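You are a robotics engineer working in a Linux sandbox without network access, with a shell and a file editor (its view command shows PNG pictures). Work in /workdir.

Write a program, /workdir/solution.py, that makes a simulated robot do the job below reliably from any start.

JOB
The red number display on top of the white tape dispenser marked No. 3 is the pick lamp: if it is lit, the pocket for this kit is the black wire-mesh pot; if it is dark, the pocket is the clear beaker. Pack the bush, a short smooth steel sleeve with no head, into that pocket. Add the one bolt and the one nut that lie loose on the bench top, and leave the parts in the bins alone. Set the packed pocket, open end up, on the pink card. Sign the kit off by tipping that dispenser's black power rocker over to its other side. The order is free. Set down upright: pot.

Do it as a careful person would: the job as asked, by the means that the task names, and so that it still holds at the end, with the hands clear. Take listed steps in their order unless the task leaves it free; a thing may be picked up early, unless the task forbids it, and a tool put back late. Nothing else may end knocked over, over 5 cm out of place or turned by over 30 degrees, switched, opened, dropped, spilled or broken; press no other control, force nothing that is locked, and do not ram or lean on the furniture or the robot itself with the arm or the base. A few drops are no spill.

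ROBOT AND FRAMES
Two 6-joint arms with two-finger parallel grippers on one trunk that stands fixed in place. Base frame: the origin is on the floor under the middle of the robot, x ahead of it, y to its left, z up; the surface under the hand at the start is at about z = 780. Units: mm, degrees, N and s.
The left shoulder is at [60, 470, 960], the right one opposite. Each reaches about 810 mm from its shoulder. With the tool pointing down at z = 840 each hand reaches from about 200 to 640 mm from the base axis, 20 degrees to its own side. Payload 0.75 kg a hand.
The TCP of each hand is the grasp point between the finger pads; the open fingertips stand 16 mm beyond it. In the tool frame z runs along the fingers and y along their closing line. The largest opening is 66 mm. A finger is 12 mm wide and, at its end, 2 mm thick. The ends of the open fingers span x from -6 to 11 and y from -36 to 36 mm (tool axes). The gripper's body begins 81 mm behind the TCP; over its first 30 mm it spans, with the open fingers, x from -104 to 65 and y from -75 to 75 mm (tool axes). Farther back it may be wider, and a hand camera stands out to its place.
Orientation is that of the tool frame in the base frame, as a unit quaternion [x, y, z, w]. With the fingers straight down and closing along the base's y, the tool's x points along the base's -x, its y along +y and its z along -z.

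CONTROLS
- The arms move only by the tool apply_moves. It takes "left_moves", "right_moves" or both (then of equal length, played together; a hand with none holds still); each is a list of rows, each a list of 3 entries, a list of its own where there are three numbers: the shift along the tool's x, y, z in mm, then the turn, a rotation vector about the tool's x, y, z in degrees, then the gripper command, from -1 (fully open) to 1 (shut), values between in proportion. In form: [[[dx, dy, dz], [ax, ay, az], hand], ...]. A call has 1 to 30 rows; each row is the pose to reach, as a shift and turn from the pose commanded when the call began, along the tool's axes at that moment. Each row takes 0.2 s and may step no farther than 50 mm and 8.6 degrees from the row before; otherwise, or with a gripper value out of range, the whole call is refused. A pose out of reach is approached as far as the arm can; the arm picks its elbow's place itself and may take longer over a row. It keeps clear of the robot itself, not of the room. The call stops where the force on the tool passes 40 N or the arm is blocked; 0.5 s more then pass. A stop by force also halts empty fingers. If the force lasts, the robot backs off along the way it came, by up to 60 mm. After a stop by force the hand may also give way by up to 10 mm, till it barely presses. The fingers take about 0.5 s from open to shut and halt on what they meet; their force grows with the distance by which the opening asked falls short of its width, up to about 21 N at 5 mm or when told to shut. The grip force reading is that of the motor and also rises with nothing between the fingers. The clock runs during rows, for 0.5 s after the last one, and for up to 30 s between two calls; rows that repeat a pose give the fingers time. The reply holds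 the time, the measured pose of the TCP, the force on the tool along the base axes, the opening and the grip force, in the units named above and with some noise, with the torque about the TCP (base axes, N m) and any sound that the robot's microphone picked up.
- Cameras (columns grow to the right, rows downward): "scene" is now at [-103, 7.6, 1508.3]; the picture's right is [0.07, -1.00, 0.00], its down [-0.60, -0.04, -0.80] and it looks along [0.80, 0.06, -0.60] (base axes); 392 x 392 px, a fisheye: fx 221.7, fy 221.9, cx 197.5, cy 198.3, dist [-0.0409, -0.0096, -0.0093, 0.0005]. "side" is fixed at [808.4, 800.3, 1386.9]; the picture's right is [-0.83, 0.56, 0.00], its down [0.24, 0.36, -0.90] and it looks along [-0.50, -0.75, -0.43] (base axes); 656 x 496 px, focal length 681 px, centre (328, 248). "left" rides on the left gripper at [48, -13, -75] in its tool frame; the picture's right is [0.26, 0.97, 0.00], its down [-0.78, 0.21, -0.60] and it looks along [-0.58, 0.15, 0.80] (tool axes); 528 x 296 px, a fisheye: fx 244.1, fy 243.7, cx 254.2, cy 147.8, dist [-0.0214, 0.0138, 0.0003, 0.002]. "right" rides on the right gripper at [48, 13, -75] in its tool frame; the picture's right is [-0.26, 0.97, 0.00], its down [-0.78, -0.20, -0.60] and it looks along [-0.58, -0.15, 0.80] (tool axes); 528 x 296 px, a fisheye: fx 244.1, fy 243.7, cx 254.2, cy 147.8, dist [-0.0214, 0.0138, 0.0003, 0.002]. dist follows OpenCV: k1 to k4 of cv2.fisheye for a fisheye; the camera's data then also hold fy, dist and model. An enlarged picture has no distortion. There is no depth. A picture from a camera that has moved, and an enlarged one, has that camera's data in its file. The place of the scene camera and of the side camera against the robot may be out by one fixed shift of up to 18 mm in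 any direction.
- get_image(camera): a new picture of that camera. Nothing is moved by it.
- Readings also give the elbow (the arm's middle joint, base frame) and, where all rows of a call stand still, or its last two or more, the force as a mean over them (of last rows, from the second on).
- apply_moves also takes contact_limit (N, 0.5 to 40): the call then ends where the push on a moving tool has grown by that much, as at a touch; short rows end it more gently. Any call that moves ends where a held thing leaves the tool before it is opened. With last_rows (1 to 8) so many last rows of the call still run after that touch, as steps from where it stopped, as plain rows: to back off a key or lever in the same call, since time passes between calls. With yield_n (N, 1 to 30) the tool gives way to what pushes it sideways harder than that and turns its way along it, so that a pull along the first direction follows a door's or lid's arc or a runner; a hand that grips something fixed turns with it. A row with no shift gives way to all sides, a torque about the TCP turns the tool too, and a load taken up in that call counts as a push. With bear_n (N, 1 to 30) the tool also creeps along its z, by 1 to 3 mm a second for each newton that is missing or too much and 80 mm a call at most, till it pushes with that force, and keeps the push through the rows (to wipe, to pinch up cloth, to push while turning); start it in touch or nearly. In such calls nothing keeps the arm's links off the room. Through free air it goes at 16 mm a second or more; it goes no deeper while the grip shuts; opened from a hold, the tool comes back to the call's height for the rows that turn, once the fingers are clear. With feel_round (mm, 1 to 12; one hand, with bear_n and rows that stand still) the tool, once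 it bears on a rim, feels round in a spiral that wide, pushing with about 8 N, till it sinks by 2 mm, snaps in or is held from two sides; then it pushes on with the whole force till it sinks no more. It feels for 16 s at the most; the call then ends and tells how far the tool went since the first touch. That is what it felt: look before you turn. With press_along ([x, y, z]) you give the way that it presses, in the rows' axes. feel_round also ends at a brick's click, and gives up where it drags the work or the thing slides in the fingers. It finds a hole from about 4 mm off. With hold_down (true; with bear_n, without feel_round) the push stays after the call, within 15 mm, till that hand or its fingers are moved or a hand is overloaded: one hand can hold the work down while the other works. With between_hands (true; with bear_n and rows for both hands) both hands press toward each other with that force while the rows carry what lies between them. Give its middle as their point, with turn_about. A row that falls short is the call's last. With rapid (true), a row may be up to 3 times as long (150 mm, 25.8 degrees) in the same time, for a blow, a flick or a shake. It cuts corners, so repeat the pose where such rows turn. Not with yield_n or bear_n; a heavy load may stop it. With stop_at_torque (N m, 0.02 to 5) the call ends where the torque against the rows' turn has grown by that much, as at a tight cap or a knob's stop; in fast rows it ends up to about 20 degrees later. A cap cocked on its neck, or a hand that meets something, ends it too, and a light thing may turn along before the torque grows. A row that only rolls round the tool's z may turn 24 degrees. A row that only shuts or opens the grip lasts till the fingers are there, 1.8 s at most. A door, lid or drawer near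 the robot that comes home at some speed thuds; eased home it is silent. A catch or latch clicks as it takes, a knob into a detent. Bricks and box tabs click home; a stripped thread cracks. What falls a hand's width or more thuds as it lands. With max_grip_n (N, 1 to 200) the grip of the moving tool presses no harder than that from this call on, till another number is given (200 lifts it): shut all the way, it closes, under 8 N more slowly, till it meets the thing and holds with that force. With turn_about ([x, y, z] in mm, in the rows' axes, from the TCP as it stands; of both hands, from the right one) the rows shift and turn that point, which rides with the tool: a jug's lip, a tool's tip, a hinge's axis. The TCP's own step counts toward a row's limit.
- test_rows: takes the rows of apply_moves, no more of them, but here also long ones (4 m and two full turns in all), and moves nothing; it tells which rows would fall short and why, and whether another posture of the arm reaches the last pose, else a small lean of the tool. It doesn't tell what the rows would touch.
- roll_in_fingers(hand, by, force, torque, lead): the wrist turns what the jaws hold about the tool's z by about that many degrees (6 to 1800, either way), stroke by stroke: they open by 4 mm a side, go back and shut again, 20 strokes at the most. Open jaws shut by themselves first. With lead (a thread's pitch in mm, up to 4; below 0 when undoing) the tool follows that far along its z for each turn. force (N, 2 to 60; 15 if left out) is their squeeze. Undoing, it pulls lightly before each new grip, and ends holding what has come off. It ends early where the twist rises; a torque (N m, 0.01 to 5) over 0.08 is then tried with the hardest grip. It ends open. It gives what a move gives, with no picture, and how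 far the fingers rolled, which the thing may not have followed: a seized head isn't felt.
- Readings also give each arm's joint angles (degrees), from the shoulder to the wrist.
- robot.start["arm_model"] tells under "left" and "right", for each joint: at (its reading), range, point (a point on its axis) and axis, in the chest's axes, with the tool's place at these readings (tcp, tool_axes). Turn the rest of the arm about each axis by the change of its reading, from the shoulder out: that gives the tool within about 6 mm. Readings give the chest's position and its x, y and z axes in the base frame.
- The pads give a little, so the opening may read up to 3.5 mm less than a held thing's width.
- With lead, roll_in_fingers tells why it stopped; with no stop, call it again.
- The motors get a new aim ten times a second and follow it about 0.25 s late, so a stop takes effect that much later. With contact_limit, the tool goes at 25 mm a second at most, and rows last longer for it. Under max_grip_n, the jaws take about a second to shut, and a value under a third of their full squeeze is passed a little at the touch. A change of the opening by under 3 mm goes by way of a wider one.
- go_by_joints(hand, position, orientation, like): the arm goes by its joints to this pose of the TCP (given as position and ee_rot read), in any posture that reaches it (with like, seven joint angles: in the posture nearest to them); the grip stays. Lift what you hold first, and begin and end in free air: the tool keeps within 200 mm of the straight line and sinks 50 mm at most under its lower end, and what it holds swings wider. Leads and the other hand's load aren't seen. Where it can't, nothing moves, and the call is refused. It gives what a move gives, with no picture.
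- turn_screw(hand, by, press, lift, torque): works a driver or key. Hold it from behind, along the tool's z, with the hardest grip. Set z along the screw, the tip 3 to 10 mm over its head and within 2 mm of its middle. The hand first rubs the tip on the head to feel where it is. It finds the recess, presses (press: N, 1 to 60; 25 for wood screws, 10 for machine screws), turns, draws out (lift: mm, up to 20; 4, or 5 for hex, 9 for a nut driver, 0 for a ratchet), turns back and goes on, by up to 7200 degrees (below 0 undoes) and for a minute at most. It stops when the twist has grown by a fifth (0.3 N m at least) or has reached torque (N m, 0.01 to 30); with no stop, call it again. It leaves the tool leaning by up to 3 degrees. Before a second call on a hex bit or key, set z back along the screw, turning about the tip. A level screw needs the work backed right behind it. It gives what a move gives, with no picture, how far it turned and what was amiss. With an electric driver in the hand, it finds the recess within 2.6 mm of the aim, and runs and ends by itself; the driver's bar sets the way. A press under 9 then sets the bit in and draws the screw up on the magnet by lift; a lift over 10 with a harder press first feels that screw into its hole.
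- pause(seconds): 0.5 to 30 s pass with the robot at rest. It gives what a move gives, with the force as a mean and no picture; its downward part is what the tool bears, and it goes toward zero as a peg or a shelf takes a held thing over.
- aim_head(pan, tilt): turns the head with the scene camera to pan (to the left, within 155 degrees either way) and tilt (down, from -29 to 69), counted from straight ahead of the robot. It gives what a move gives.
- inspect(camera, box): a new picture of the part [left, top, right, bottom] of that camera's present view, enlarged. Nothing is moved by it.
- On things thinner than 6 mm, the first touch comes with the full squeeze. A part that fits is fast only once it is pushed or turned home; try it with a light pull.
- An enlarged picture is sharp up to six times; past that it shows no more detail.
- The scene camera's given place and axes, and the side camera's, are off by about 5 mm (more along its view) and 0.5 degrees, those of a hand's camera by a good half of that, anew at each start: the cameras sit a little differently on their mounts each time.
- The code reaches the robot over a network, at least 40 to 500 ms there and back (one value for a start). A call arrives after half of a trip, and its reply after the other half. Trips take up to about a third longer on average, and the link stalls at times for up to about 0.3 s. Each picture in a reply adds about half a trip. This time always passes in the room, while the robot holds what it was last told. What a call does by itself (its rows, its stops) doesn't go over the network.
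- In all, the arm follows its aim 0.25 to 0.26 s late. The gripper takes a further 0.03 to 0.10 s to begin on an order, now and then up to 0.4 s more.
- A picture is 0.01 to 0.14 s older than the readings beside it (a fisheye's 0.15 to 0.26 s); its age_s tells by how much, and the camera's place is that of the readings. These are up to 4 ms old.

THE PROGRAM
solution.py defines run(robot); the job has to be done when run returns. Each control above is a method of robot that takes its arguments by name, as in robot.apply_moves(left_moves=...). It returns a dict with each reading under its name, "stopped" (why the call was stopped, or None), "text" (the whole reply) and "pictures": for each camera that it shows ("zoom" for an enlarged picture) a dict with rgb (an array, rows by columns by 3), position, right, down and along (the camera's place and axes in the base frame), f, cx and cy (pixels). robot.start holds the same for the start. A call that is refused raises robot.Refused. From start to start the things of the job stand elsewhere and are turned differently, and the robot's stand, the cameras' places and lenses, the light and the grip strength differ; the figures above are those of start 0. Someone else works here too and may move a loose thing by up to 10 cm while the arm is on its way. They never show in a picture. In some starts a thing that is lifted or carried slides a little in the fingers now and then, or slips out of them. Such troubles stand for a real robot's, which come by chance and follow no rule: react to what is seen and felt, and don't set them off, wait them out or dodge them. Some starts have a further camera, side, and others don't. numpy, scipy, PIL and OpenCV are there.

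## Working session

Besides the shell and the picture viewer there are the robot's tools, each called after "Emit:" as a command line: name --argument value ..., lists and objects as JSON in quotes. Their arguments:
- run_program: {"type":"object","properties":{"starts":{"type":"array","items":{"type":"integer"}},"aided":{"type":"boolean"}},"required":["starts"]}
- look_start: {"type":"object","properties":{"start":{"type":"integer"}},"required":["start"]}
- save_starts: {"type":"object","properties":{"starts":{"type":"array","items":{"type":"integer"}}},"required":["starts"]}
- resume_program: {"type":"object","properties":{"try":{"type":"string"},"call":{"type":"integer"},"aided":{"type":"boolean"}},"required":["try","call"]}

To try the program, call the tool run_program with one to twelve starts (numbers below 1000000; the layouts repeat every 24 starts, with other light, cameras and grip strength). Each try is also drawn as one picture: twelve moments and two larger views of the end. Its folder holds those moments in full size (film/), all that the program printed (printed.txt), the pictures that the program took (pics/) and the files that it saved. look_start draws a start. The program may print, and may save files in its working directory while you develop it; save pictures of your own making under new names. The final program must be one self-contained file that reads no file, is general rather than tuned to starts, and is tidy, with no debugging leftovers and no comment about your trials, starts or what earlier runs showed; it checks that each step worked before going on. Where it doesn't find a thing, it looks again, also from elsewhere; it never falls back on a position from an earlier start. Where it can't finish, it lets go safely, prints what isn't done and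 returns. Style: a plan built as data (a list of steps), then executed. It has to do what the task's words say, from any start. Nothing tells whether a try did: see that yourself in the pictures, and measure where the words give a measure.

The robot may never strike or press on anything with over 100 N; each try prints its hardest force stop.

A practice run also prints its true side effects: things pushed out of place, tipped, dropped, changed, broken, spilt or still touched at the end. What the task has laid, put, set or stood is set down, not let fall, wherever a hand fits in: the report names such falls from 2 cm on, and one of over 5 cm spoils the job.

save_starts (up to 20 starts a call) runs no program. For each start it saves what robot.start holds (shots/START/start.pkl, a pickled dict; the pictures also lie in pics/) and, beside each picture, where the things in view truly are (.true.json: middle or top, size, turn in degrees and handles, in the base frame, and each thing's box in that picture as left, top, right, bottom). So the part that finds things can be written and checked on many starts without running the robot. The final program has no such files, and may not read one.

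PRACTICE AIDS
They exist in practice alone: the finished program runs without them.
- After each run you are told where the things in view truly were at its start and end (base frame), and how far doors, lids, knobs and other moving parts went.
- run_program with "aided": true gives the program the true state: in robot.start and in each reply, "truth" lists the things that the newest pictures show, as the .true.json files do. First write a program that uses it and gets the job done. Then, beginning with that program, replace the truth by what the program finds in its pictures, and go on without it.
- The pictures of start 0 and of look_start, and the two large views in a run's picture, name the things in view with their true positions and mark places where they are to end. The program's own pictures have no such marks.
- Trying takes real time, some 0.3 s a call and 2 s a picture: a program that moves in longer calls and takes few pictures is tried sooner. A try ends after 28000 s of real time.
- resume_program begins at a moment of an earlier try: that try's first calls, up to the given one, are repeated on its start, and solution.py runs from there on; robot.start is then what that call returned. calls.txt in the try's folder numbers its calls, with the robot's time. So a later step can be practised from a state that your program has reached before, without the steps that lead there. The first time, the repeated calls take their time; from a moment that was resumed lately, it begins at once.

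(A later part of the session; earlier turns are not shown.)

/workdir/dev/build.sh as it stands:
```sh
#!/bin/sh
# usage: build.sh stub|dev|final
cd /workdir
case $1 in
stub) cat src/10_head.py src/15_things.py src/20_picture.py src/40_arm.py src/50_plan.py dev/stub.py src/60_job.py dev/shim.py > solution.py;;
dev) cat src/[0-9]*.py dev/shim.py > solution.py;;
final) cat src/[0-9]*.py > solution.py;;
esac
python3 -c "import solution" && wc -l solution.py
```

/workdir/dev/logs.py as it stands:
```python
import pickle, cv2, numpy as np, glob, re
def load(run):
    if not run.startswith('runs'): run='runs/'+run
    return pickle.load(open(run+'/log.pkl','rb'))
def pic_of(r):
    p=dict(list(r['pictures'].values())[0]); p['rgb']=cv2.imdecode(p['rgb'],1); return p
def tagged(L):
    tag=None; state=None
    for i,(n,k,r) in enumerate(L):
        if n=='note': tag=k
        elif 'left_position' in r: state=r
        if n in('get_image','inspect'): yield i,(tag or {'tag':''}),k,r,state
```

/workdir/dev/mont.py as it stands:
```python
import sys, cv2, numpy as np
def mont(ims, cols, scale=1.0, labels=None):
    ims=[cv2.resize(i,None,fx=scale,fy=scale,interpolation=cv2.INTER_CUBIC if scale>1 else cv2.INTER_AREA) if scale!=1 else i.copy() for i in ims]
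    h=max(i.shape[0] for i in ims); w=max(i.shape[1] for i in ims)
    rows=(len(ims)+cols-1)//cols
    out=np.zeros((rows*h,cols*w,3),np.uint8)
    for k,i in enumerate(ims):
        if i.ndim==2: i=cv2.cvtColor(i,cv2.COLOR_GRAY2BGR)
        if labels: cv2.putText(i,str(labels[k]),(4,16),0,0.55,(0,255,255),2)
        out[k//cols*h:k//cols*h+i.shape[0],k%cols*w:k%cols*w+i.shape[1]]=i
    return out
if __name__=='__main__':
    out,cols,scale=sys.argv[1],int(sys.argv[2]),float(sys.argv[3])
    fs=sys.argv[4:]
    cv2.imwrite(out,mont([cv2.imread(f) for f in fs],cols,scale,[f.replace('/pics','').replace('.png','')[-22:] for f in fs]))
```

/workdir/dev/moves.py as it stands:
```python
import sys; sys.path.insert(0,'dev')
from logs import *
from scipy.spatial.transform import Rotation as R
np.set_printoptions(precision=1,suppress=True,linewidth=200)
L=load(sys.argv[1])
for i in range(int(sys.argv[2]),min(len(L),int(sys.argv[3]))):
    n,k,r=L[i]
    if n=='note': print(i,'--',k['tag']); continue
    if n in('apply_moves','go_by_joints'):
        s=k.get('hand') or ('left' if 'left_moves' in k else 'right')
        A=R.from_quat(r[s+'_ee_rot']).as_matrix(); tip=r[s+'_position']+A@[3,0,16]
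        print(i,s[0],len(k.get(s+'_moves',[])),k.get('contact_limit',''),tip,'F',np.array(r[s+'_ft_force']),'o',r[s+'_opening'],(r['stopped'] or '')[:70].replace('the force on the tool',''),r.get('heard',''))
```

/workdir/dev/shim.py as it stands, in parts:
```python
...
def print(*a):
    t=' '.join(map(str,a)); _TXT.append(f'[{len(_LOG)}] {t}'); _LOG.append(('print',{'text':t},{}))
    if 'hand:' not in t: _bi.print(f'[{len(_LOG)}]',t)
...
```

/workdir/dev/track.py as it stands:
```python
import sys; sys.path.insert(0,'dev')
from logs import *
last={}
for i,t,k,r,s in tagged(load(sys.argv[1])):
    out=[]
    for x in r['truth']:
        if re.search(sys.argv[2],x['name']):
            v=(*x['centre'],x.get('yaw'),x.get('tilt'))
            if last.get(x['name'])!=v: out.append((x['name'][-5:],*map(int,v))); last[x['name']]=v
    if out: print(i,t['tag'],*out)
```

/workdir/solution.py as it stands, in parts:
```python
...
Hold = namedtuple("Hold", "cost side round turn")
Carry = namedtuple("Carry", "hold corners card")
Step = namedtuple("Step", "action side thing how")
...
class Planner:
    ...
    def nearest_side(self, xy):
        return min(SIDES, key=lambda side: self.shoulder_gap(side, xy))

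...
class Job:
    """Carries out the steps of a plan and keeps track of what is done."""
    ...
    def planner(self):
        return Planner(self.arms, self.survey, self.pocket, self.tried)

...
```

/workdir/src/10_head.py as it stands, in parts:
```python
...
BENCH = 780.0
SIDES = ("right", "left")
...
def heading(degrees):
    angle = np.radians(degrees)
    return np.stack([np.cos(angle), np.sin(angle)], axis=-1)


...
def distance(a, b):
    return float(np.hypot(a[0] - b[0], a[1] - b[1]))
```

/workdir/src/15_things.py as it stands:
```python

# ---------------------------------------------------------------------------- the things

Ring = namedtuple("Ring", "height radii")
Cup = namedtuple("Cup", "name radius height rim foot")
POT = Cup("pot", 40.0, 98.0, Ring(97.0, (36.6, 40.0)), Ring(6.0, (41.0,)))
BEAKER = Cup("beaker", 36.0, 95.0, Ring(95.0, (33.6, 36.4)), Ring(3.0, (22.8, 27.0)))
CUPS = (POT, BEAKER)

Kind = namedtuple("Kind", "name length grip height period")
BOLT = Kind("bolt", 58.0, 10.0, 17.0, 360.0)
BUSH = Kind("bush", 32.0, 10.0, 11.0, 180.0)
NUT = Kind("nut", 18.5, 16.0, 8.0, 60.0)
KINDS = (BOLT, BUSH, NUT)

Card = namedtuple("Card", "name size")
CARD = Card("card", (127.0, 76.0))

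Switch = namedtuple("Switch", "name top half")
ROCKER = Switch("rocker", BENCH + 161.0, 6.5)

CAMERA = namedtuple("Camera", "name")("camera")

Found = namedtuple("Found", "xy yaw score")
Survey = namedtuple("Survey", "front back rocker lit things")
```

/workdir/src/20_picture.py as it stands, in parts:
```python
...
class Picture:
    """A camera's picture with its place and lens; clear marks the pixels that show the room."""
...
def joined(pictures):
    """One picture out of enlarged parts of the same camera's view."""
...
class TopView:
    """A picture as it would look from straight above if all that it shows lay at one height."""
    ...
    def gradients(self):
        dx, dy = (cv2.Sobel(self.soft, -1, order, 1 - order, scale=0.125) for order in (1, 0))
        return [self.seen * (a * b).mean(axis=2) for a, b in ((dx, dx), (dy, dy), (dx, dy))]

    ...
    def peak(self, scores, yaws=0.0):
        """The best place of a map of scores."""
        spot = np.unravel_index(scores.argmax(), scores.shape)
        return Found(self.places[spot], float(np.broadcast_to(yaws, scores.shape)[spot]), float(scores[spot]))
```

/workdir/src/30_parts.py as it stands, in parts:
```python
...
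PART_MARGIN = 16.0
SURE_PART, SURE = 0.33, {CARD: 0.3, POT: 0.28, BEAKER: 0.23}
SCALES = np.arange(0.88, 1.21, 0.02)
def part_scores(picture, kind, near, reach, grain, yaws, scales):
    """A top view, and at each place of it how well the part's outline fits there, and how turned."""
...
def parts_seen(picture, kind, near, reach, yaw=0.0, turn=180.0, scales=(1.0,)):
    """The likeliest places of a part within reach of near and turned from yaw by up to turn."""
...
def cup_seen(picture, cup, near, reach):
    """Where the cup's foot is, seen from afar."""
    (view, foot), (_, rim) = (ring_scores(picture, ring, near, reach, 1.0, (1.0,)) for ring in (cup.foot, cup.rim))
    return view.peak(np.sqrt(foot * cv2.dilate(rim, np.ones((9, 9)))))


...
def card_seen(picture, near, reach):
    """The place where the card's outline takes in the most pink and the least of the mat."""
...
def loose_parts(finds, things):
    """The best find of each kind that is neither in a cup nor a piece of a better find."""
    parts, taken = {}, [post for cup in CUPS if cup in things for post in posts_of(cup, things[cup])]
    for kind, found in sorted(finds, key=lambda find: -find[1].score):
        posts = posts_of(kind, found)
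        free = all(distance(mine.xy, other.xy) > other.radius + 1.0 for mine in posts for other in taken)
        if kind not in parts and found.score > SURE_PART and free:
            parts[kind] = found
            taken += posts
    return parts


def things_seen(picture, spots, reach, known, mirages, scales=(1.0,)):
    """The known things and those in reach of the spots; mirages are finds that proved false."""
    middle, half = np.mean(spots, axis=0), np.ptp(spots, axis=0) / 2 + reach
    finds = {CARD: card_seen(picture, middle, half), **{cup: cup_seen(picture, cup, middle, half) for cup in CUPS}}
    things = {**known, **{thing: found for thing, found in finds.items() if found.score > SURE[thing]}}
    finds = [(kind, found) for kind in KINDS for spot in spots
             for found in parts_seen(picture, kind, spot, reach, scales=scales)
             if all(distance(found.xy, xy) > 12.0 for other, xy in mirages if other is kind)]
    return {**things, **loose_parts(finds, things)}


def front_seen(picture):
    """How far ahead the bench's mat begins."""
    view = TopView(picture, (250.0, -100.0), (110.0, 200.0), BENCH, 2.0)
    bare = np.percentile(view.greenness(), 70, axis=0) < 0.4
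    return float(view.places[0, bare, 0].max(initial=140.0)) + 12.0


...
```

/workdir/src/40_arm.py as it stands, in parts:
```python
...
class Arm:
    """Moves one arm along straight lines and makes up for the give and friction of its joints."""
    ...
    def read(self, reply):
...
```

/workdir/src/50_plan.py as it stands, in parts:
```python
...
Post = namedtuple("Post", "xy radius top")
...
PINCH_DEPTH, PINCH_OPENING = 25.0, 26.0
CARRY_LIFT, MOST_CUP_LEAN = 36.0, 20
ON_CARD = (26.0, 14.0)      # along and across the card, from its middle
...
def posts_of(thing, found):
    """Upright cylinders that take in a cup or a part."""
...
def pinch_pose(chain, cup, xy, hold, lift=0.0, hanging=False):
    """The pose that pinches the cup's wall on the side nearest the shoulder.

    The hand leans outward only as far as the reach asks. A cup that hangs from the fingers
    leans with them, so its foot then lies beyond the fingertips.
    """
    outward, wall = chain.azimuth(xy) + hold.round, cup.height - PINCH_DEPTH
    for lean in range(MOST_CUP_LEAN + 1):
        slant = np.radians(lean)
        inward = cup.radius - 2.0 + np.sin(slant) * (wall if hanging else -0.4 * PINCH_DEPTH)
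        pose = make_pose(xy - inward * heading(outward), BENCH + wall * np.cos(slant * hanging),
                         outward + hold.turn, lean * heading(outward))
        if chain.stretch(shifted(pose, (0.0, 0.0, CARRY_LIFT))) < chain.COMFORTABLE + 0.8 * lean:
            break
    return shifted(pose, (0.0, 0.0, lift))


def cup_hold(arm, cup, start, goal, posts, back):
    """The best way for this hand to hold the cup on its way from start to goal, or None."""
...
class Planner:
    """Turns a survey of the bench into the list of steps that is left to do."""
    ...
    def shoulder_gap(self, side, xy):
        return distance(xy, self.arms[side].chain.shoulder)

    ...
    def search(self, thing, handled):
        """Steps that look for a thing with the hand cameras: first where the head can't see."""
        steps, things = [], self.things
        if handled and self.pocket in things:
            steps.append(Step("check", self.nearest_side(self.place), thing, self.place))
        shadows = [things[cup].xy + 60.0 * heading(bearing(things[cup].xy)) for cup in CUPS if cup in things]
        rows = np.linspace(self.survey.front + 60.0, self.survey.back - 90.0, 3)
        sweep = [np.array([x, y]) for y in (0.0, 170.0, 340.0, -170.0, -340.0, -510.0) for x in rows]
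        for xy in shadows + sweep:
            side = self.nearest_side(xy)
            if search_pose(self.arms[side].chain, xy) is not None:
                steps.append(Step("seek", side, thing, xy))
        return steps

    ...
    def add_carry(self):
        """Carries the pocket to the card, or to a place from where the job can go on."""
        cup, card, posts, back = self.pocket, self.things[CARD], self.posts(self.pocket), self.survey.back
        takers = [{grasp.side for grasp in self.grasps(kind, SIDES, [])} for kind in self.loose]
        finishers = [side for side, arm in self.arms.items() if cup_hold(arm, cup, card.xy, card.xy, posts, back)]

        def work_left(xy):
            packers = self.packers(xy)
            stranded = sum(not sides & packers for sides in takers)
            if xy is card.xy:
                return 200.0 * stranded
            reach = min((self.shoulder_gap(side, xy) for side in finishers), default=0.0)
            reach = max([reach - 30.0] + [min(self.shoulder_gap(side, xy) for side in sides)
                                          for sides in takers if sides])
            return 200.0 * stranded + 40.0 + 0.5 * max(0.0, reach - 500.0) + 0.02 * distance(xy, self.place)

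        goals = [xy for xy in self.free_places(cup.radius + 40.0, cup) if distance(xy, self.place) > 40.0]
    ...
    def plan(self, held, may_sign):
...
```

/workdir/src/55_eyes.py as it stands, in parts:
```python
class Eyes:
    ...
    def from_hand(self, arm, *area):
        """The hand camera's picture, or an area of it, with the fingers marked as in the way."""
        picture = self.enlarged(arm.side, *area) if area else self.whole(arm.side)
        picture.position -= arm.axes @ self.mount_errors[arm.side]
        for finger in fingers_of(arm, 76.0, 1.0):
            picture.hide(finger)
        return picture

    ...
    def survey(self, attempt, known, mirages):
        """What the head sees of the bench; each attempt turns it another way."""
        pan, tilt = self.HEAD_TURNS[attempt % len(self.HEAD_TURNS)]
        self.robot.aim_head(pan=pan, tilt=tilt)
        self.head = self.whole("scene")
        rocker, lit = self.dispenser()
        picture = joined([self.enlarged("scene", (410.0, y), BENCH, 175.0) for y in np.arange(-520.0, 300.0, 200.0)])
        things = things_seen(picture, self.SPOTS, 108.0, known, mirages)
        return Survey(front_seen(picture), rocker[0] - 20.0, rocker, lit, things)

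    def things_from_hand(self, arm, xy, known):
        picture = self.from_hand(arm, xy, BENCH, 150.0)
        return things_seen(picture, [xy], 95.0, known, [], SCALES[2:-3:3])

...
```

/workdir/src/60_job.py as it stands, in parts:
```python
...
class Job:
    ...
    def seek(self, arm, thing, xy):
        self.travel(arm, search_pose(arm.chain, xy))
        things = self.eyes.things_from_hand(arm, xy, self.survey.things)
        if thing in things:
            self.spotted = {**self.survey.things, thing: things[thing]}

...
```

View /workdir/view/a.png

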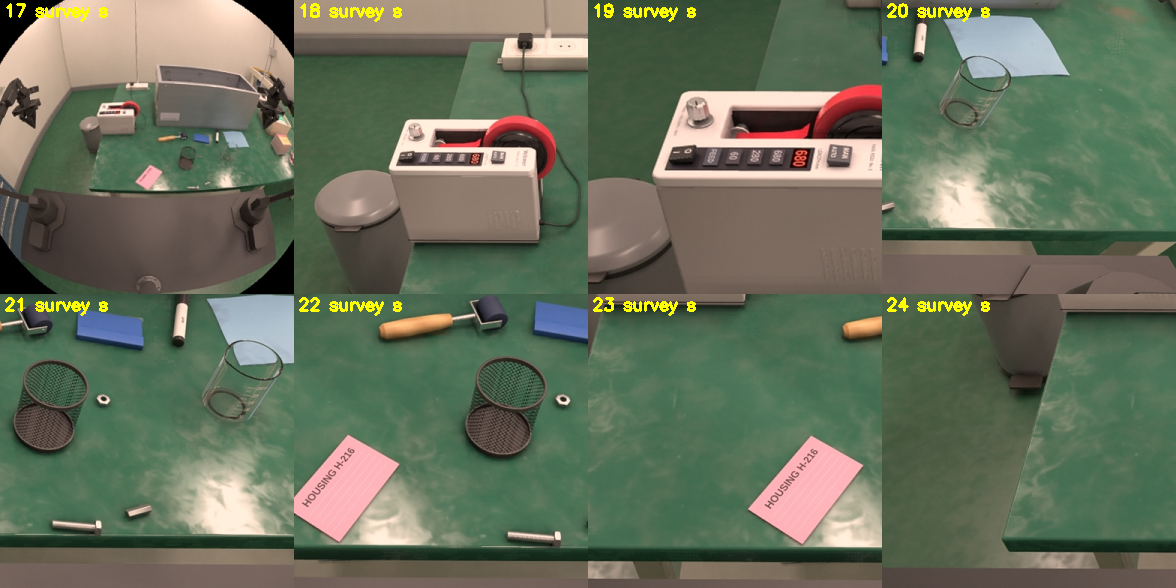

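```bash
cd /workdir; cat dev/vis.py | head -20; cat dev/plantest.py; cat > dev/t29.py <<'E'
import sys; sys.path.insert(0,'dev')
from logs import *
exec(''.join(open(f).read() for f in sorted(glob.glob('src/[0-9]*.py'))))
L=load(sys.argv[1]); i0=int(sys.argv[2])
pic=joined([Picture(pic_of(L[i][2])) for i in range(i0,i0+5)])
print(front_seen(pic))
for kind,xy in ((BUSH,(285,-298)),(BOLT,(264,-216))):
    for f in parts_seen(pic,kind,xy,20.)[:1]:
        v,s,y=part_scores(pic,kind,f.xy,4.,0.7,f.yaw+np.linspace(-1,1,5)*160/kind.length,(1.0,))
        print(kind.name,f,v.peak(s,y).score)
v=TopView(pic,(290,-260),(70,90),BENCH+5,0.35)
cv2.imwrite('view/a.png',np.hstack([v.rgb[...,::-1],np.dstack([np.sqrt(sum(v.gradients()[:2]))*20]*3)]).clip(0,255).astype(np.uint8))
E
python3 dev/t29.py 020_start65 20
```

```text
import sys,pickle,glob,time; sys.path.insert(0,'dev')
from mont import mont
import numpy as np, cv2
np.set_printoptions(precision=2,suppress=True,linewidth=200)
exec(compile(''.join(open(f).read() for f in sorted(glob.glob('src/[0-9]*.py'))),'src','exec'))
def data(tag):
    D=pickle.load(open(f'data/{tag}.pkl','rb'))
    return D
def picd(d):
    p=dict(d['pic']); p['rgb']=cv2.imdecode(p['rgb'],1); return p
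NAMES={'bush':'steel spacer','bolt':'bolt','nut':'nut','pot':'pen pot','beaker':'lab beaker'}
KIND={k.name:k for k in KINDS}
def bgr(a): return np.ascontiguousarray(np.clip(a,0,255).astype(np.uint8)[...,::-1])
def grey(a,lo=0,hi=1): return np.clip((a-lo)/(hi-lo)*255,0,255).astype(np.uint8)
def raw_top(p,c,half,z,grain):
    t=np.arange(-half,half+grain/2,grain); xy=np.asarray(c)[:2]+np.stack(np.meshgrid(t,t),-1)
    uv=p.project(np.dstack([xy,np.full(xy.shape[:2],z)])).astype(np.float32)
    return cv2.remap(p.rgb,uv,None,cv2.INTER_LINEAR)
import sys,pickle,json,glob,time,types
import numpy as np
exec(''.join(open(f'src/{n}.py').read() for n in('10_head','15_things','40_arm','50_plan')))
np.set_printoptions(precision=0,suppress=True,linewidth=200)
NAMES={'steel spacer':BUSH,'bolt':BOLT,'nut':NUT}
for s in range(24):
    T={}
    for f in glob.glob(f'shots/{s}/pics/*.true.json'):
        j=json.load(open(f)); j=j if isinstance(j,list) else j.get('things',j.get('truth'))
        for t in j: T[t['name']]=t
    rob=types.SimpleNamespace(start=pickle.load(open(f'shots/{s}/start.pkl','rb')))
    arms={k:Arm(rob,k) for k in SIDES}
    P=lambda n: np.array(T[n]['centre'][:2]); F=lambda n: Found(P(n),T[n]['yaw'],1)
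    sw=P('third dispenser power switch')
    cups={POT:P('pen pot'),BEAKER:sw+(-205,-729) if 'lab beaker' not in T else P('lab beaker')}
    sv=Survey(sw[0]-415,sw[0]-20,sw,True,F('index card'),cups,{k:F(n) for n,k in NAMES.items()})
    t=time.time(); st=Planner(arms,sv,POT).plan({},True)
    out=[]
    for x in st:
        if x.action=='take': out.append(f'{x.side[0]}:{x.thing.name}({x.how.cost:.0f},{np.hypot(*x.how.pose[4:]):.0f}°)')
        if x.action=='carry': h=x.how.hold; out.append(f'{x.side[0]}:carry{"CARD" if x.how.to_card else x.how.corners[-1]}(c{h.cost:.0f} r{h.round} t{h.turn})')
        if x.action=='tip': out.append('tip')
    print(s,f'{time.time()-t:.1f}s',cups[POT],*out)
250.0
bush Found(xy=array([ 282., -299.]), yaw=-72.5, score=np.float32(0.27484086)) 0.28660452365875244
bolt Found(xy=array([ 264. , -216.3]), yaw=82.06896551724138, score=np.float32(0.35560268)) 0.41201820969581604
```

View /workdir/view/a.png

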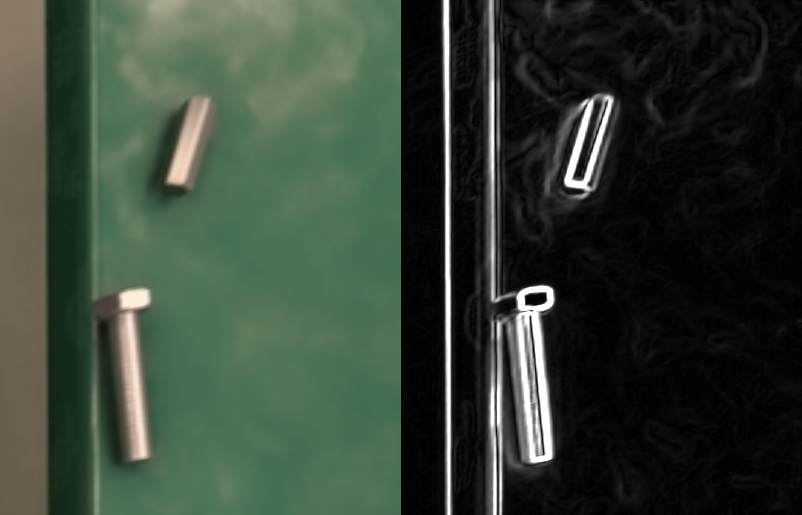

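```bash
cd /workdir; python3 - <<'E'
def sub(f,a,b):
    s=open(f).read(); assert s.count(a)==1,(f,a,s.count(a)); open(f,'w').write(s.replace(a,b))
sub('src/30_parts.py','SURE_PART, SURE = 0.33, {CARD: 0.3, POT: 0.28, BEAKER: 0.23}','SURE = {CARD: 0.3, POT: 0.28, BEAKER: 0.23, BOLT: 0.33, BUSH: 0.33, NUT: 0.33}')
sub('src/30_parts.py','if kind not in parts and found.score > SURE_PART and free:','if kind not in parts and free:')
sub('src/30_parts.py','''    """The known things and those in reach of the spots; mirages are finds that proved false."""
    middle, half = np.mean(spots, axis=0), np.ptp(spots, axis=0) / 2 + reach
    finds = {CARD: card_seen(picture, middle, half), **{cup: cup_seen(picture, cup, middle, half) for cup in CUPS}}
    things = {**known, **{thing: found for thing, found in finds.items() if found.score > SURE[thing]}}
''','''    """The things that are known or sure to be in reach of the spots, and each one's best find.

    Mirages are earlier finds that proved false.
    """
    def sure():
        return {**known, **{thing: found for thing, found in best.items() if found.score > SURE[thing]}}

    middle, half = np.mean(spots, axis=0), np.ptp(spots, axis=0) / 2 + reach
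    best = {CARD: card_seen(picture, middle, half), **{cup: cup_seen(picture, cup, middle, half) for cup in CUPS}}
''')
sub('src/30_parts.py','''    return {**things, **loose_parts(finds, things)}
''','''    best.update(loose_parts(finds, sure()))
    return sure(), best
''')
sub('src/15_things.py','"front back rocker lit things"','"front back rocker lit things hints"')
sub('src/55_eyes.py','''        things = things_seen(picture, self.SPOTS, 108.0, known, mirages)
        return Survey(front_seen(picture), rocker[0] - 20.0, rocker, lit, things)''','''        things, hints = things_seen(picture, self.SPOTS, 108.0, known, mirages)
        return Survey(front_seen(picture), rocker[0] - 20.0, rocker, lit, things, hints)''')
sub('src/55_eyes.py','''    def things_from_hand(self, arm, xy, known):
        picture = self.from_hand(arm, xy, BENCH, 150.0)
        return things_seen(picture, [xy], 95.0, known, [], SCALES[2:-3:3])''','''    def things_from_hand(self, arm, xy, known, mirages):
        picture = self.from_hand(arm, xy, BENCH, 150.0)
        return things_seen(picture, [xy], 95.0, known, mirages, SCALES[2:-3:3])[0]''')
sub('src/60_job.py','self.eyes.things_from_hand(arm, xy, self.survey.things)','self.eyes.things_from_hand(arm, xy, self.survey.things, self.mirages)')
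sub('src/50_plan.py','''        """Steps that look for a thing with the hand cameras: first where the head can't see."""
        steps, things = [], self.things
''','''        """Steps that look for a thing with the hand cameras, at the likeliest places first."""
        steps, things = [], self.things
        hints = [found.xy for other, found in self.survey.hints.items() if other is thing]
''')
sub('src/50_plan.py','for xy in shadows + sweep:','for xy in hints + shadows + sweep:')
sub('src/50_plan.py','''        finishers = [side for side, arm in self.arms.items() if cup_hold(arm, cup, card.xy, card.xy, posts, back)]

''','''        last_holds = [cup_hold(arm, cup, card.xy, card.xy, posts, back) for arm in self.arms.values()]

        def strain(side, xy, easy):
            return 0.5 * max(0.0, self.shoulder_gap(side, xy) - easy)

''')
sub('src/50_plan.py','''            reach = min((self.shoulder_gap(side, xy) for side in finishers), default=0.0)
            reach = max([reach - 30.0] + [min(self.shoulder_gap(side, xy) for side in sides)
                                          for sides in takers if sides])
            return 200.0 * stranded + 40.0 + 0.5 * max(0.0, reach - 500.0) + 0.02 * distance(xy, self.place)
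''','''            finishing = min((hold.cost + strain(hold.side, xy, 530.0) for hold in last_holds if hold), default=0.0)
            packing = max((min(strain(side, xy, 500.0) for side in sides) for sides in takers if sides), default=0.0)
            return 200.0 * stranded + 40.0 + finishing + packing + 0.02 * distance(xy, self.place)
''')
E
sed -i 's/r=f(\*a,\*\*k); _TXT.append(f.   \[{len(_LOG)}\] {name} {_plain(r)}.)/r=f(*a,**k); _TXT.append(f"   [{len(_LOG)}] {name} {_plain(r[:5] if isinstance(r,Survey) else r)}")/' dev/shim.py; grep -n "_TXT.append" dev/shim.py | cut -c1-160
cat > dev/plantest.py <<'E'
import sys,pickle,json,glob,time,types
import numpy as np
exec(''.join(open(f'src/{n}.py').read() for n in('10_head','15_things','40_arm','50_plan')))
np.set_printoptions(precision=0,suppress=True,linewidth=200)
NAMES={'steel spacer':BUSH,'bolt':BOLT,'nut':NUT}
mode=sys.argv[1]; rng=np.random.default_rng(int(sys.argv[2]) if len(sys.argv)>2 else 0)
for s in range(24):
    T={}
    for f in glob.glob(f'shots/{s}/pics/*.true.json'):
        j=json.load(open(f)); j=j if isinstance(j,list) else j.get('things',j.get('truth'))
        for t in j: T[t['name']]=t
    rob=types.SimpleNamespace(start=pickle.load(open(f'shots/{s}/start.pkl','rb')))
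    arms={k:Arm(rob,k) for k in SIDES}
    err=np.array([18.,0])+rng.normal(0,8,2)*(mode!='plain')
    P=lambda n: np.array(T[n]['centre'][:2])+err; F=lambda n: Found(P(n),T[n]['yaw'],1)
    sw=P('third dispenser power switch')
    things={POT:F('pen pot'),BEAKER:Found(sw+(-205,-729),0,1) if 'lab beaker' not in T else F('lab beaker'),CARD:F('index card'),**{k:F(n) for n,k in NAMES.items()}}
    front=sw[0]-418; moved=''
    if mode=='move':
        th=[POT,POT,BUSH,BOLT,NUT,CARD][rng.integers(6)]
        for _ in range(100):
            xy=things[th].xy+rng.uniform(70,100)*heading(rng.uniform(0,360)); own=posts_of(th,things[th]._replace(xy=xy)) if th is not CARD else [Post(xy,60,0)]
            if all(distance(a.xy,b.xy)>a.radius+b.radius+12 and a.xy[0]-a.radius>front and a.xy[0]<sw[0]-130 for a in own for o,f in things.items() if o not in(th,CARD) for b in posts_of(o,f)) and xy[1]<sw[1]-20: break
        things[th]=things[th]._replace(xy=xy); moved=th.name
    sv=Survey(front,sw[0]-20,sw,True,things,{})
    t=time.time(); st=Planner(arms,sv,POT,defaultdict(list)).plan({},True)
    out=[]
    for x in st:
        if x.action=='take': out.append(f'{x.side[0]}:{x.thing.name}({x.how.cost:.0f})')
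        if x.action=='carry': h=x.how.hold; out.append(f'{x.side[0]}:{"CARD" if x.how.card else x.how.corners[-1]}(c{h.cost:.0f})')
        if x.action=='tip': out.append('tip')
    if mode=='plain' or 'tip' not in out or len(out)>6: print(s,f'{time.time()-t:.1f}s',moved,things[POT].xy,*out, '' if 'tip' in out else {k.name:v.xy for k,v in things.items()})
E
python3 dev/plantest.py plain; (python3 dev/plantest.py move 1 > /tmp/a & python3 dev/plantest.py move 2 >/tmp/b; wait; cat /tmp/a /tmp/b)
```

```text
27:    t=' '.join(map(str,a)); _TXT.append(f'[{len(_LOG)}] {t}'); _LOG.append(('print',{'text':t},{}))
34:        r=f(*a,**k); _TXT.append(f"   [{len(_LOG)}] {name} {_plain(r[:5] if isinstance(r,Survey) else r)}"); _LOG.append(('result',{'name':name,'value':_plai
0 0.8s  [ 537. -233.] r:bush(1) r:nut(3) r:bolt(1) r:CARD(c0) tip 
1 1.4s  [488.  14.] l:[363.  -3.](c11) r:bolt(4) r:bush(7) r:nut(12) l:CARD(c0) tip 
2 0.5s  [ 477. -219.] r:nut(1) r:bolt(1) r:bush(5) r:CARD(c9) tip 
3 1.1s  [496. -71.] r:[313. -25.](c6) r:nut(1) r:bolt(1) r:bush(2) l:CARD(c0) tip 
4 0.3s  [ 499. -322.] r:bush(1) r:nut(2) r:bolt(3) r:CARD(c0) tip 
5 3.2s  [500.  14.] r:[ 488. -225.](c16) r:bolt(1) r:bush(2) r:nut(4) r:CARD(c1) tip 
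6 0.7s  [498.  60.] l:CARD(c7) l:bolt(12) l:nut(11) l:bush(17) tip 
7 1.1s  [485. -12.] r:[313. -38.](c11) r:nut(0) l:bolt(2) r:bush(3) l:CARD(c1) tip 
8 2.7s  [479.  11.] r:[ 438. -100.](c14) r:bush(2) r:bolt(10) r:nut(16) r:[363.  25.](c2) l:CARD(c0) tip 
9 0.3s  [ 477. -156.] r:nut(1) r:bush(2) r:bolt(2) r:CARD(c49) tip 
10 0.5s  [323. -40.] r:nut(1) r:bush(2) r:bolt(29) l:CARD(c2) tip 
11 1.3s  [468. -69.] r:nut(2) r:bolt(2) r:bush(2) r:[363.  25.](c4) l:CARD(c0) tip 
12 0.4s  [466. -94.] r:bolt(0) r:nut(1) r:bush(1) r:CARD(c9) tip 
13 1.1s  [ 423. -201.] r:bolt(1) r:bush(2) r:nut(4) r:CARD(c16) tip 
14 0.7s  [441.  32.] l:CARD(c3) l:bush(1) l:bolt(1) l:nut(15) tip 
15 1.4s  [468.  10.] l:[313.   0.](c10) r:nut(1) r:bush(2) r:bolt(2) l:CARD(c0) tip 
16 0.7s  [ 353. -205.] r:bush(3) r:nut(4) r:bolt(8) r:CARD(c30) tip 
17 0.3s  [ 416. -196.] r:bolt(1) r:bush(2) r:nut(4) r:CARD(c0) tip 
18 0.6s  [473.  35.] l:CARD(c7) l:nut(1) l:bolt(6) l:bush(14) tip 
19 0.7s  [489. -98.] r:bolt(1) r:bush(2) r:nut(4) r:CARD(c37) tip 
20 0.4s  [454.  36.] l:CARD(c5) l:bolt(2) l:bush(11) l:nut(15) tip 
21 0.3s  [ 481. -102.] r:bolt(1) r:nut(1) r:bush(5) r:CARD(c9) tip 
22 0.5s  [ 494. -219.] r:bolt(0) r:nut(0) r:bush(6) r:CARD(c1) tip 
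23 0.3s  [ 421. -144.] r:nut(1) r:bush(3) r:bolt(10) r:CARD(c9) tip 
6 3.9s bush [504.  56.] l:CARD(c8) l:bolt(13) l:nut(11) l:[319.  -4.](c0) r:bush(2) l:CARD(c0) tip 
8 2.9s bush [470.  13.] r:[ 404. -123.](c13) r:bolt(0) r:bush(2) r:nut(7) r:[354.  27.](c2) l:CARD(c0) tip 
11 6.0s pot [532.  -5.] {'pot': array([532.,  -5.]), 'beaker': array([ 512., -502.]), 'card': array([421., 102.]), 'bush': array([ 372., -277.]), 'bolt': array([ 432., -226.]), 'nut': array([ 539., -208.])}
3 5.2s pot [531.   4.] {'pot': array([531.,   4.]), 'beaker': array([ 465., -451.]), 'card': array([435.,  80.]), 'bush': array([ 363., -288.]), 'bolt': array([ 406., -207.]), 'nut': array([ 476., -224.])}
8 3.8s pot [456. -46.] r:[436. -89.](c3) r:bush(2) r:bolt(12) r:nut(16) r:[361.  36.](c6) l:CARD(c0) tip 
```

```bash
cd /workdir; cat dev/mover.py | head -30; python3 dev/mover.py 2>&1 | tail -30; python3 - <<'E'
import re,glob,ast
for f in sorted(glob.glob('/workdir/runs/0*/trace.txt')):
    S=[];first=None
    for l in open(f):
        m=re.match(r'\s+\[\d+\] survey (.*)',l)
        if m:
            try: v=ast.literal_eval(m[1])
            except: continue
            if isinstance(v[4],dict): S.append(v[4])
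        m=re.match(r'\[\d+\] setback: the (\w+) (is not where|has been)',l)
        if m and first is None: first=(m[1],len(S))
    if first and len(S)>first[1] and first[0] in S[first[1]] and first[0] in S[first[1]-1]:
        print(f.split('/')[3],first[0],S[first[1]-1][first[0]][0],S[first[1]][first[0]][0])
E
```

```text
import sys; sys.path.insert(0,'dev')
from logs import *
for run in sorted(glob.glob('runs/*')):
    if run[5:8]<sys.argv[1]: continue
    try: L=load(run)
    except Exception: continue
    last={t['name']:(np.array(t['centre']),0) for t in L[0][2].get('truth',[])}; steps=[(0,('','',''))]; touched=set()
    for i,(n,k,r) in enumerate(L):
        if n=='note' and k['tag']=='step': steps.append((i,k['step']))
        if n=='note' and k['tag'] in('shut','lifted'): touched.add({'bush':'steel spacer','pot':'pen pot'}.get(steps[-1][1][2],steps[-1][1][2]))
        for t in r.get('truth',[]):
            c=np.array(t['centre'])
            if t['name'] in last and t['name'] not in touched and np.hypot(*(c-last[t['name']][0])[:2])>25:
                j=last[t['name']][1]
                print(run[5:],t['name'],last[t['name']][0][:2],'->',c[:2],'between',j,i,[(a,s[0],s[2]) for a,s in steps][-2:],L[i-1][1].get('tag'))
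            last[t['name']]=(c,i)
Traceback (most recent call last):
  File "/workdir/dev/mover.py", line 4, in <module>
    if run[5:8]<sys.argv[1]: continue
                ~~~~~~~~^^^
IndexError: list index out of range
017_start49 pot [472.0, 20.0] [405.0, 51.0]
017_start72 bush [427.7, -345.7] [406.3, -297.0]
018_start57 nut [369.0, -348.3] [427.7, -268.7]
018_start72 bush [427.7, -346.0] [416.7, -419.7]
019_start60 bolt [338.3, -105.7] [359.6, -52.4]
020_start66 pot [471.0, 25.0] [540.0, 43.0]
020_start67 pot [493.0, -81.0] [454.0, -140.0]
```

```bash
cd /workdir; python3 - <<'E'
def sub(f,a,b):
    s=open(f).read(); assert s.count(a)==1,(f,a,s.count(a)); open(f,'w').write(s.replace(a,b))
sub('src/50_plan.py','CARRY_LIFT, MOST_CUP_LEAN = 36.0, 20','CARRY_LIFT, MOST_CUP_LEAN = 36.0, 36')
sub('src/50_plan.py','< chain.COMFORTABLE + 0.8 * lean:','< chain.COMFORTABLE + min(0.8 * lean, 16.0):')
sub('dev/plantest.py',"len(out)>6","len(out)>6 or any(x.action=='carry' and x.how.hold.cost>45 for x in st)")
E
time (for k in 1 3 5 7; do python3 dev/plantest.py move $k > /tmp/a & python3 dev/plantest.py move $((k+1)) >/tmp/b; wait; cat /tmp/a /tmp/b; done) | sed 's/array//g' | cut -c1-230
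```

```text
9 0.5s bolt [ 475. -148.] r:nut(1) r:bush(2) r:bolt(3) r:CARD(c56) tip 
2 0.5s card [ 489. -217.] r:nut(1) r:bolt(1) r:bush(5) r:CARD(c56) tip 
9 0.5s pot [ 511. -242.] r:nut(1) r:bolt(2) r:bush(13) r:CARD(c56) tip 
9 0.5s bolt [ 493. -150.] r:nut(1) r:bush(2) r:bolt(3) r:CARD(c64) tip 
9 0.4s bolt [ 477. -151.] r:nut(1) r:bush(2) r:bolt(2) r:CARD(c56) tip 
real	1m22.586s
user	2m29.043s
sys	0m0.837s
```

```bash
cd /workdir; cat > dev/prehook.py <<'E'

_mp=Job.make_plan
def _make_plan(self):
    st=_mp(self)
    if self.survey is not None and not getattr(self,'_pre',0):
        self._pre=1; p=self.planner(); goal=np.array([min(565.,self.survey.back-125.),0.])
        side=p.nearest_side(p.place)
        return [Step('carry',side,POT,Carry(Hold(0,side,0,90 if side=='left' else -90),[p.place,goal],None))]
    return st
Job.make_plan=_make_plan
E
dev/build.sh dev; cat dev/prehook.py >> solution.py; python3 -c "import solution"
```

```text
1448 solution.py
```

Emit:
run_program --starts '[27,32]' --aided true

```text
start 27: the program ran to its end; ended at 329 s after 177 calls; force stops 0; side effects: none; picture: runs/021_start27/film.png
truly, at the start (base frame, mm): steel spacer middle [341.0, -287.0, 785.0], turned -40.0 degrees; pen pot middle [478.0, -71.0, 829.0], turned -95.0 degrees; bolt middle [384.0, -206.0, 789.0], turned 71.0 degrees; nut middle [454.0, -223.0, 784.0], turned 11.0 degrees; index card middle [413.0, 81.0, 781.0], turned -30.0 degrees; third dispenser power switch middle [648.0, 279.0, 939.0], turned to 7.0 degrees (shut -7.0, open 7.0); third dispenser mode switch middle [648.0, 142.0, 939.0], turned to -7.0 degrees (shut -7.0, open 7.0)
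truly, at the end (base frame, mm): steel spacer middle [426.0, 81.0, 791.0], turned 78.0 degrees; pen pot middle [413.0, 79.0, 831.0], turned -90.0 degrees; bolt middle [403.0, 92.0, 794.0], turned 45.0 degrees; nut middle [411.0, 77.0, 790.0], turned 62.0 degrees; index card middle [413.0, 82.0, 781.0], turned -30.0 degrees; third dispenser power switch middle [648.0, 279.0, 939.0], turned to -7.0 degrees (shut -7.0, open 7.0); lab beaker middle [443.0, -435.0, 827.0], turned -90.0 degrees
truly, parts that move: third dispenser power switch turns from -7 (shut) to 7 (open) degrees: 7 at the start, -7 to 7 on the way, -7 at the end; third dispenser mode switch turns from -7 (shut) to 7 (open) degrees: -7 at the start, -7 to -7 on the way, -7 at the end; pressure roller wheel turns from 0 (shut) to 360 (open) degrees: 1.3 at the start, 1.3 to 1.3 on the way, 1.3 at the end; third dispenser reel hub turns from 0 (shut) to 360 (open) degrees: 0 at the start, 0 to 0 on the way, 0 at the end; third dispenser long length key slides from 0 (shut) to 2 (open) mm: -0 at the start, -0 to -0 on the way, -0 at the end; third dispenser short length key slides from 0 (shut) to 2 (open) mm: -0 at the start, -0 to -0 on the way, -0 at the end; third dispenser tab length key slides from 0 (shut) to 2 (open) mm: -0 at the start, -0 to -0 on the way, -0 at the end; third dispenser feed key slides from 0 (shut) to 2 (open) mm: -0 at the start, -0 to -0 on the way, -0 at the end
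[34] setback: the pot is not where it was seen
[282] the kit is packed and signed off

start 32: the program ran to its end; ended at 423 s after 234 calls; force stops 0; side effects: none; picture: runs/021_start32/film.png
truly, at the start (base frame, mm): steel spacer middle [372.0, -213.0, 785.0], turned 90.0 degrees; pen pot middle [461.0, 11.0, 829.0], turned 84.0 degrees; bolt middle [351.0, -21.0, 789.0], turned -118.0 degrees; nut middle [543.0, -120.0, 784.0], turned 37.0 degrees; index card middle [362.0, 167.0, 781.0], turned 76.0 degrees; third dispenser power switch middle [698.0, 229.0, 939.0], turned to 7.0 degrees (shut -7.0, open 7.0); lab beaker middle [456.0, -328.0, 827.0], turned -90.0 degrees
truly, at the end (base frame, mm): steel spacer middle [367.0, 167.0, 797.0], turned 111.0 degrees; pen pot middle [361.0, 165.0, 831.0], turned 100.0 degrees; bolt middle [350.0, 177.0, 794.0], turned -148.0 degrees; nut middle [352.0, 159.0, 794.0], turned -40.0 degrees; index card middle [362.0, 167.0, 781.0], turned 76.0 degrees; third dispenser power switch middle [698.0, 229.0, 939.0], turned to -7.0 degrees (shut -7.0, open 7.0); lab beaker middle [456.0, -328.0, 827.0], turned -90.0 degrees
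truly, parts that move: third dispenser power switch turns from -7 (shut) to 7 (open) degrees: 7 at the start, -7 to 7 on the way, -7 at the end; third dispenser mode switch turns from -7 (shut) to 7 (open) degrees: -7 at the start, -7 to -7 on the way, -7 at the end; third dispenser long length key slides from 0 (shut) to 2 (open) mm: -0 at the start, -0 to -0 on the way, -0 at the end; third dispenser short length key slides from 0 (shut) to 2 (open) mm: -0 at the start, -0 to -0 on the way, -0 at the end; third dispenser tab length key slides from 0 (shut) to 2 (open) mm: -0 at the start, -0 to -0 on the way, -0 at the end; third dispenser feed key slides from 0 (shut) to 2 (open) mm: -0 at the start, -0 to -0 on the way, -0 at the end; third dispenser reel hub turns from 0 (shut) to 360 (open) degrees: 0 at the start, 0 to 0 on the way, 0 at the end; third dispenser roller knob turns from -70 (shut) to 70 (open) degrees: 70 at the start, 70 to 70 on the way, 70 at the end
[358] the kit is packed and signed off
```

```bash
cd /workdir; grep -vE "mouth_seen|rocker_|mount_error|calibrate|part_from" runs/021_start32/trace.txt | cut -c1-200 | head -16; python3 dev/moves.py 021_start32 27 110 | cut -c1-110 | head -64;  python3 dev/track.py 021_start32 'pen pot' | head -12; grep survey runs/021_start27/trace.txt | cut -c1-150
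```

```text
   [26] survey [276.0, 674.0, [694.0, 230.0], True, {'card': [[356.0, 168.0], 76.0, 1.02], 'pot': [[457.0, 10.0], 0.0, 0.37], 'beaker': [[449.0, -332.0], 0.0, 0.34], 'nut': [[538.3, -121.3], -19.46, 0
[27] left hand: carry the pot
   [33] cup_from_hand [457.8, 14.0]
   [38] cup_from_hand [458.6, 15.6]
   [55] stands_near [[534.0, 22.0], [[405.0, -144.0], 0.0, 0.0]]
   [66] survey [274.0, 672.0, [692.0, 228.0], True, {'card': [[354.0, 166.0], 76.0, 1.02], 'pot': [[533.0, 20.0], 0.0, 0.37], 'beaker': [[449.0, -334.0], 0.0, 0.34], 'nut': [[537.7, -123.0], -23.78, 0
[67] right hand: carry the pot
   [74] cup_from_hand [536.2, 29.6]
   [79] cup_from_hand [536.2, 31.2]
   [99] stands_near [[415.0, -107.0], [[270.0, -253.0], 0.0, 0.0]]
[100] right hand: take the bush
[121] right hand: pack the bush
   [127] cup_from_hand [420.4, -100.2]
   [132] cup_from_hand [418.0, -101.0]
[142] right hand: check the bush
   [148] cup_from_hand [420.5, -102.3]
28 l 3  [ 299.   471.6 1133.4] F [ 0.2  1.  -0.3] o 25.7  
29 l 25  [431.8  39.5 929.7] F [-14.8  18.5  -3.8] o 25.7  
30 -- cup_from_hand
34 l 6  [435.3  41.4 889.9] F [-19.1  19.3  -3.2] o 25.7  
35 -- cup_from_hand
39 l 6  [435.1  42.2 878.6] F [ 4.1 -5.6  6. ] o 25.7  
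40 l 6  [435.1  42.2 866.7] F [ 3.6 -3.8  6.3] o 25.7  
41 l 6  [433.6  41.4 855.7] F [ 2.2 -3.3  6. ] o 25.7  
42 l 3  [433.9  41.3 854.3] F [ 7.6 -9.6  8.2] o 2.2  
43 l 8  [434.3  41.2 891.6] F [ -1.2   1.7 -11.5] o 2.2  
44 l 8  [508.1  49.3 883. ] F [-3.6  2.3  1.2] o 2.2  
45 l 8  [510.1  47.5 863.9] F [ 3.9 -3.5  5.5] o 2.2  
46 l 8  [511.8  46.1 850.7] F [ 5.3 -4.4 10.2] o 2.2  
47 l 8  [511.9  46.1 850.5] F [ 2.6 -3.7 10.5] o 2.2  
48 l 3  [510.4  47.4 850.7] F [-4.   3.6 -1.8] o 2.2  
49 l 3  [509.9  48.  850.7] F [-13.7  11.9  -3.6] o 26.5  
50 l 6  [509.6  48.9 885. ] F [-1.9  2.2 -9.1] o 26.1  
51 l 4  [509.5  48.8 925.6] F [ 20.1 -21.3   2.3] o 26.1  
52 l 25  [ 299.8  469.4 1138.4] F [ 1.4 -1.4 -9.5] o 26.1  
53 -- stands_near
56 -- survey
68 r 3  [ 297.7 -470.7 1134.7] F [ 2.4 -1.9  3.1] o 26.0  
69 r 30  [503.3  -5.3 929.7] F [-13.  -13.   -1.7] o 26.0  
70 r 4  [511.   -3.9 929.3] F [-15.  -14.9  -2.7] o 26.0  
71 -- cup_from_hand
75 r 7  [512.6   5.4 889.2] F [-15.1 -18.   -1.2] o 26.0  
76 -- cup_from_hand
80 r 6  [514.    7.6 877. ] F [-13.  -12.7   1.9] o 26.0  
81 r 5  [513.6   8.9 869.2] F [1.5 2.3 4.8] o 26.0  
82 r 7  [513.1   8.4 852.4] F [2.6 2.6 5.8] o 26.0  
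83 r 3  [511.5   7.9 849. ] F [-6.3 -7.6  1.6] o 2.2  
84 r 8  [510.5   8.3 881.8] F [ 0.3  1.7 -9.3] o 2.2  
85 r 10  [440.7 -66.4 882.8] F [16.  17.2 -3.8] o 2.2  
86 r 8  [ 389.9 -128.5  887.5] F [14.4 13.9 -2.9] o 2.2  
87 r 8  [ 390.2 -128.4  878.3] F [6.7 7.2 0.7] o 2.2  
88 r 8  [ 392.  -126.9  866.7] F [-0.2  0.2  4.7] o 2.2  
89 r 8  [ 392.5 -126.5  852.7] F [ 3.7  3.8 12.8] o 2.2  
90 r 8  [ 392.3 -126.5  852.7] F [1.1 2.  9. ] o 2.2  
91 r 3  [ 391.9 -126.9  853.6] F [ 0.2  0.1 -0.2] o 2.2  
92 r 3  [ 392.  -126.9  853.8] F [ 0.3 -1.4 -1.4] o 26.4  
93 r 6  [ 392.2 -126.   891.9] F [-0.9 -0.8 -7.4] o 26.4  
94 r 4  [ 392.  -126.5  926.3] F [ 0.1  0.6 -8.1] o 26.4  
95 r 30  [ 298.1 -469.9 1135.2] F [ 2.6  0.2 -7.3] o 26.4  
96 r 3  [ 298.1 -469.9 1135.6] F [ 2.2  1.  -5.5] o 26.4  
97 -- stands_near
101 r 3  [ 297.4 -471.1 1136.2] F [ 1.9  0.1 -6.4] o 34.4  
102 r 25  [ 364.9 -220.1  888.6] F [1.5 1.7 6.1] o 34.4  
103 -- part_from_hand
106 r 6  [ 374.7 -211.1  808.2] F [0.7 0.7 5.1] o 34.4  
107 -- part_from_hand
6 calibrate ('n pot', 461, 11, 829, 84, 0)
54 stands_near ('n pot', 537, 23, 829, 93, 0)
98 stands_near ('n pot', 419, -103, 829, 90, 0)
257 cup_from_hand ('n pot', 418, -103, 829, 91, 0)
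290 way_to_card ('n pot', 355, 175, 833, 100, 2)
303 stands_near ('n pot', 361, 165, 831, 100, 0)
   [26] survey [236.0, 634.0, [654.0, 278.0], True, {'card': [[416.0, 78.0], 152.0, 1.01], 'pot': [[484.0, -75.0], 0.0, 0.4], 'beaker': [[447.0, -442.
   [45] survey [238.0, 635.0, [655.0, 279.0], True, {'card': [[418.0, 78.0], 152.0, 1.01], 'pot': [[385.0, -70.0], 0.0, 0.39], 'beaker': [[448.0, -441
   [280] survey [234.0, 633.0, [653.0, 278.0], False, {'card': [[416.0, 78.0], 152.0, 0.49], 'pot': [[419.0, 76.0], 0.0, 0.38], 'beaker': [[446.0, -44
```

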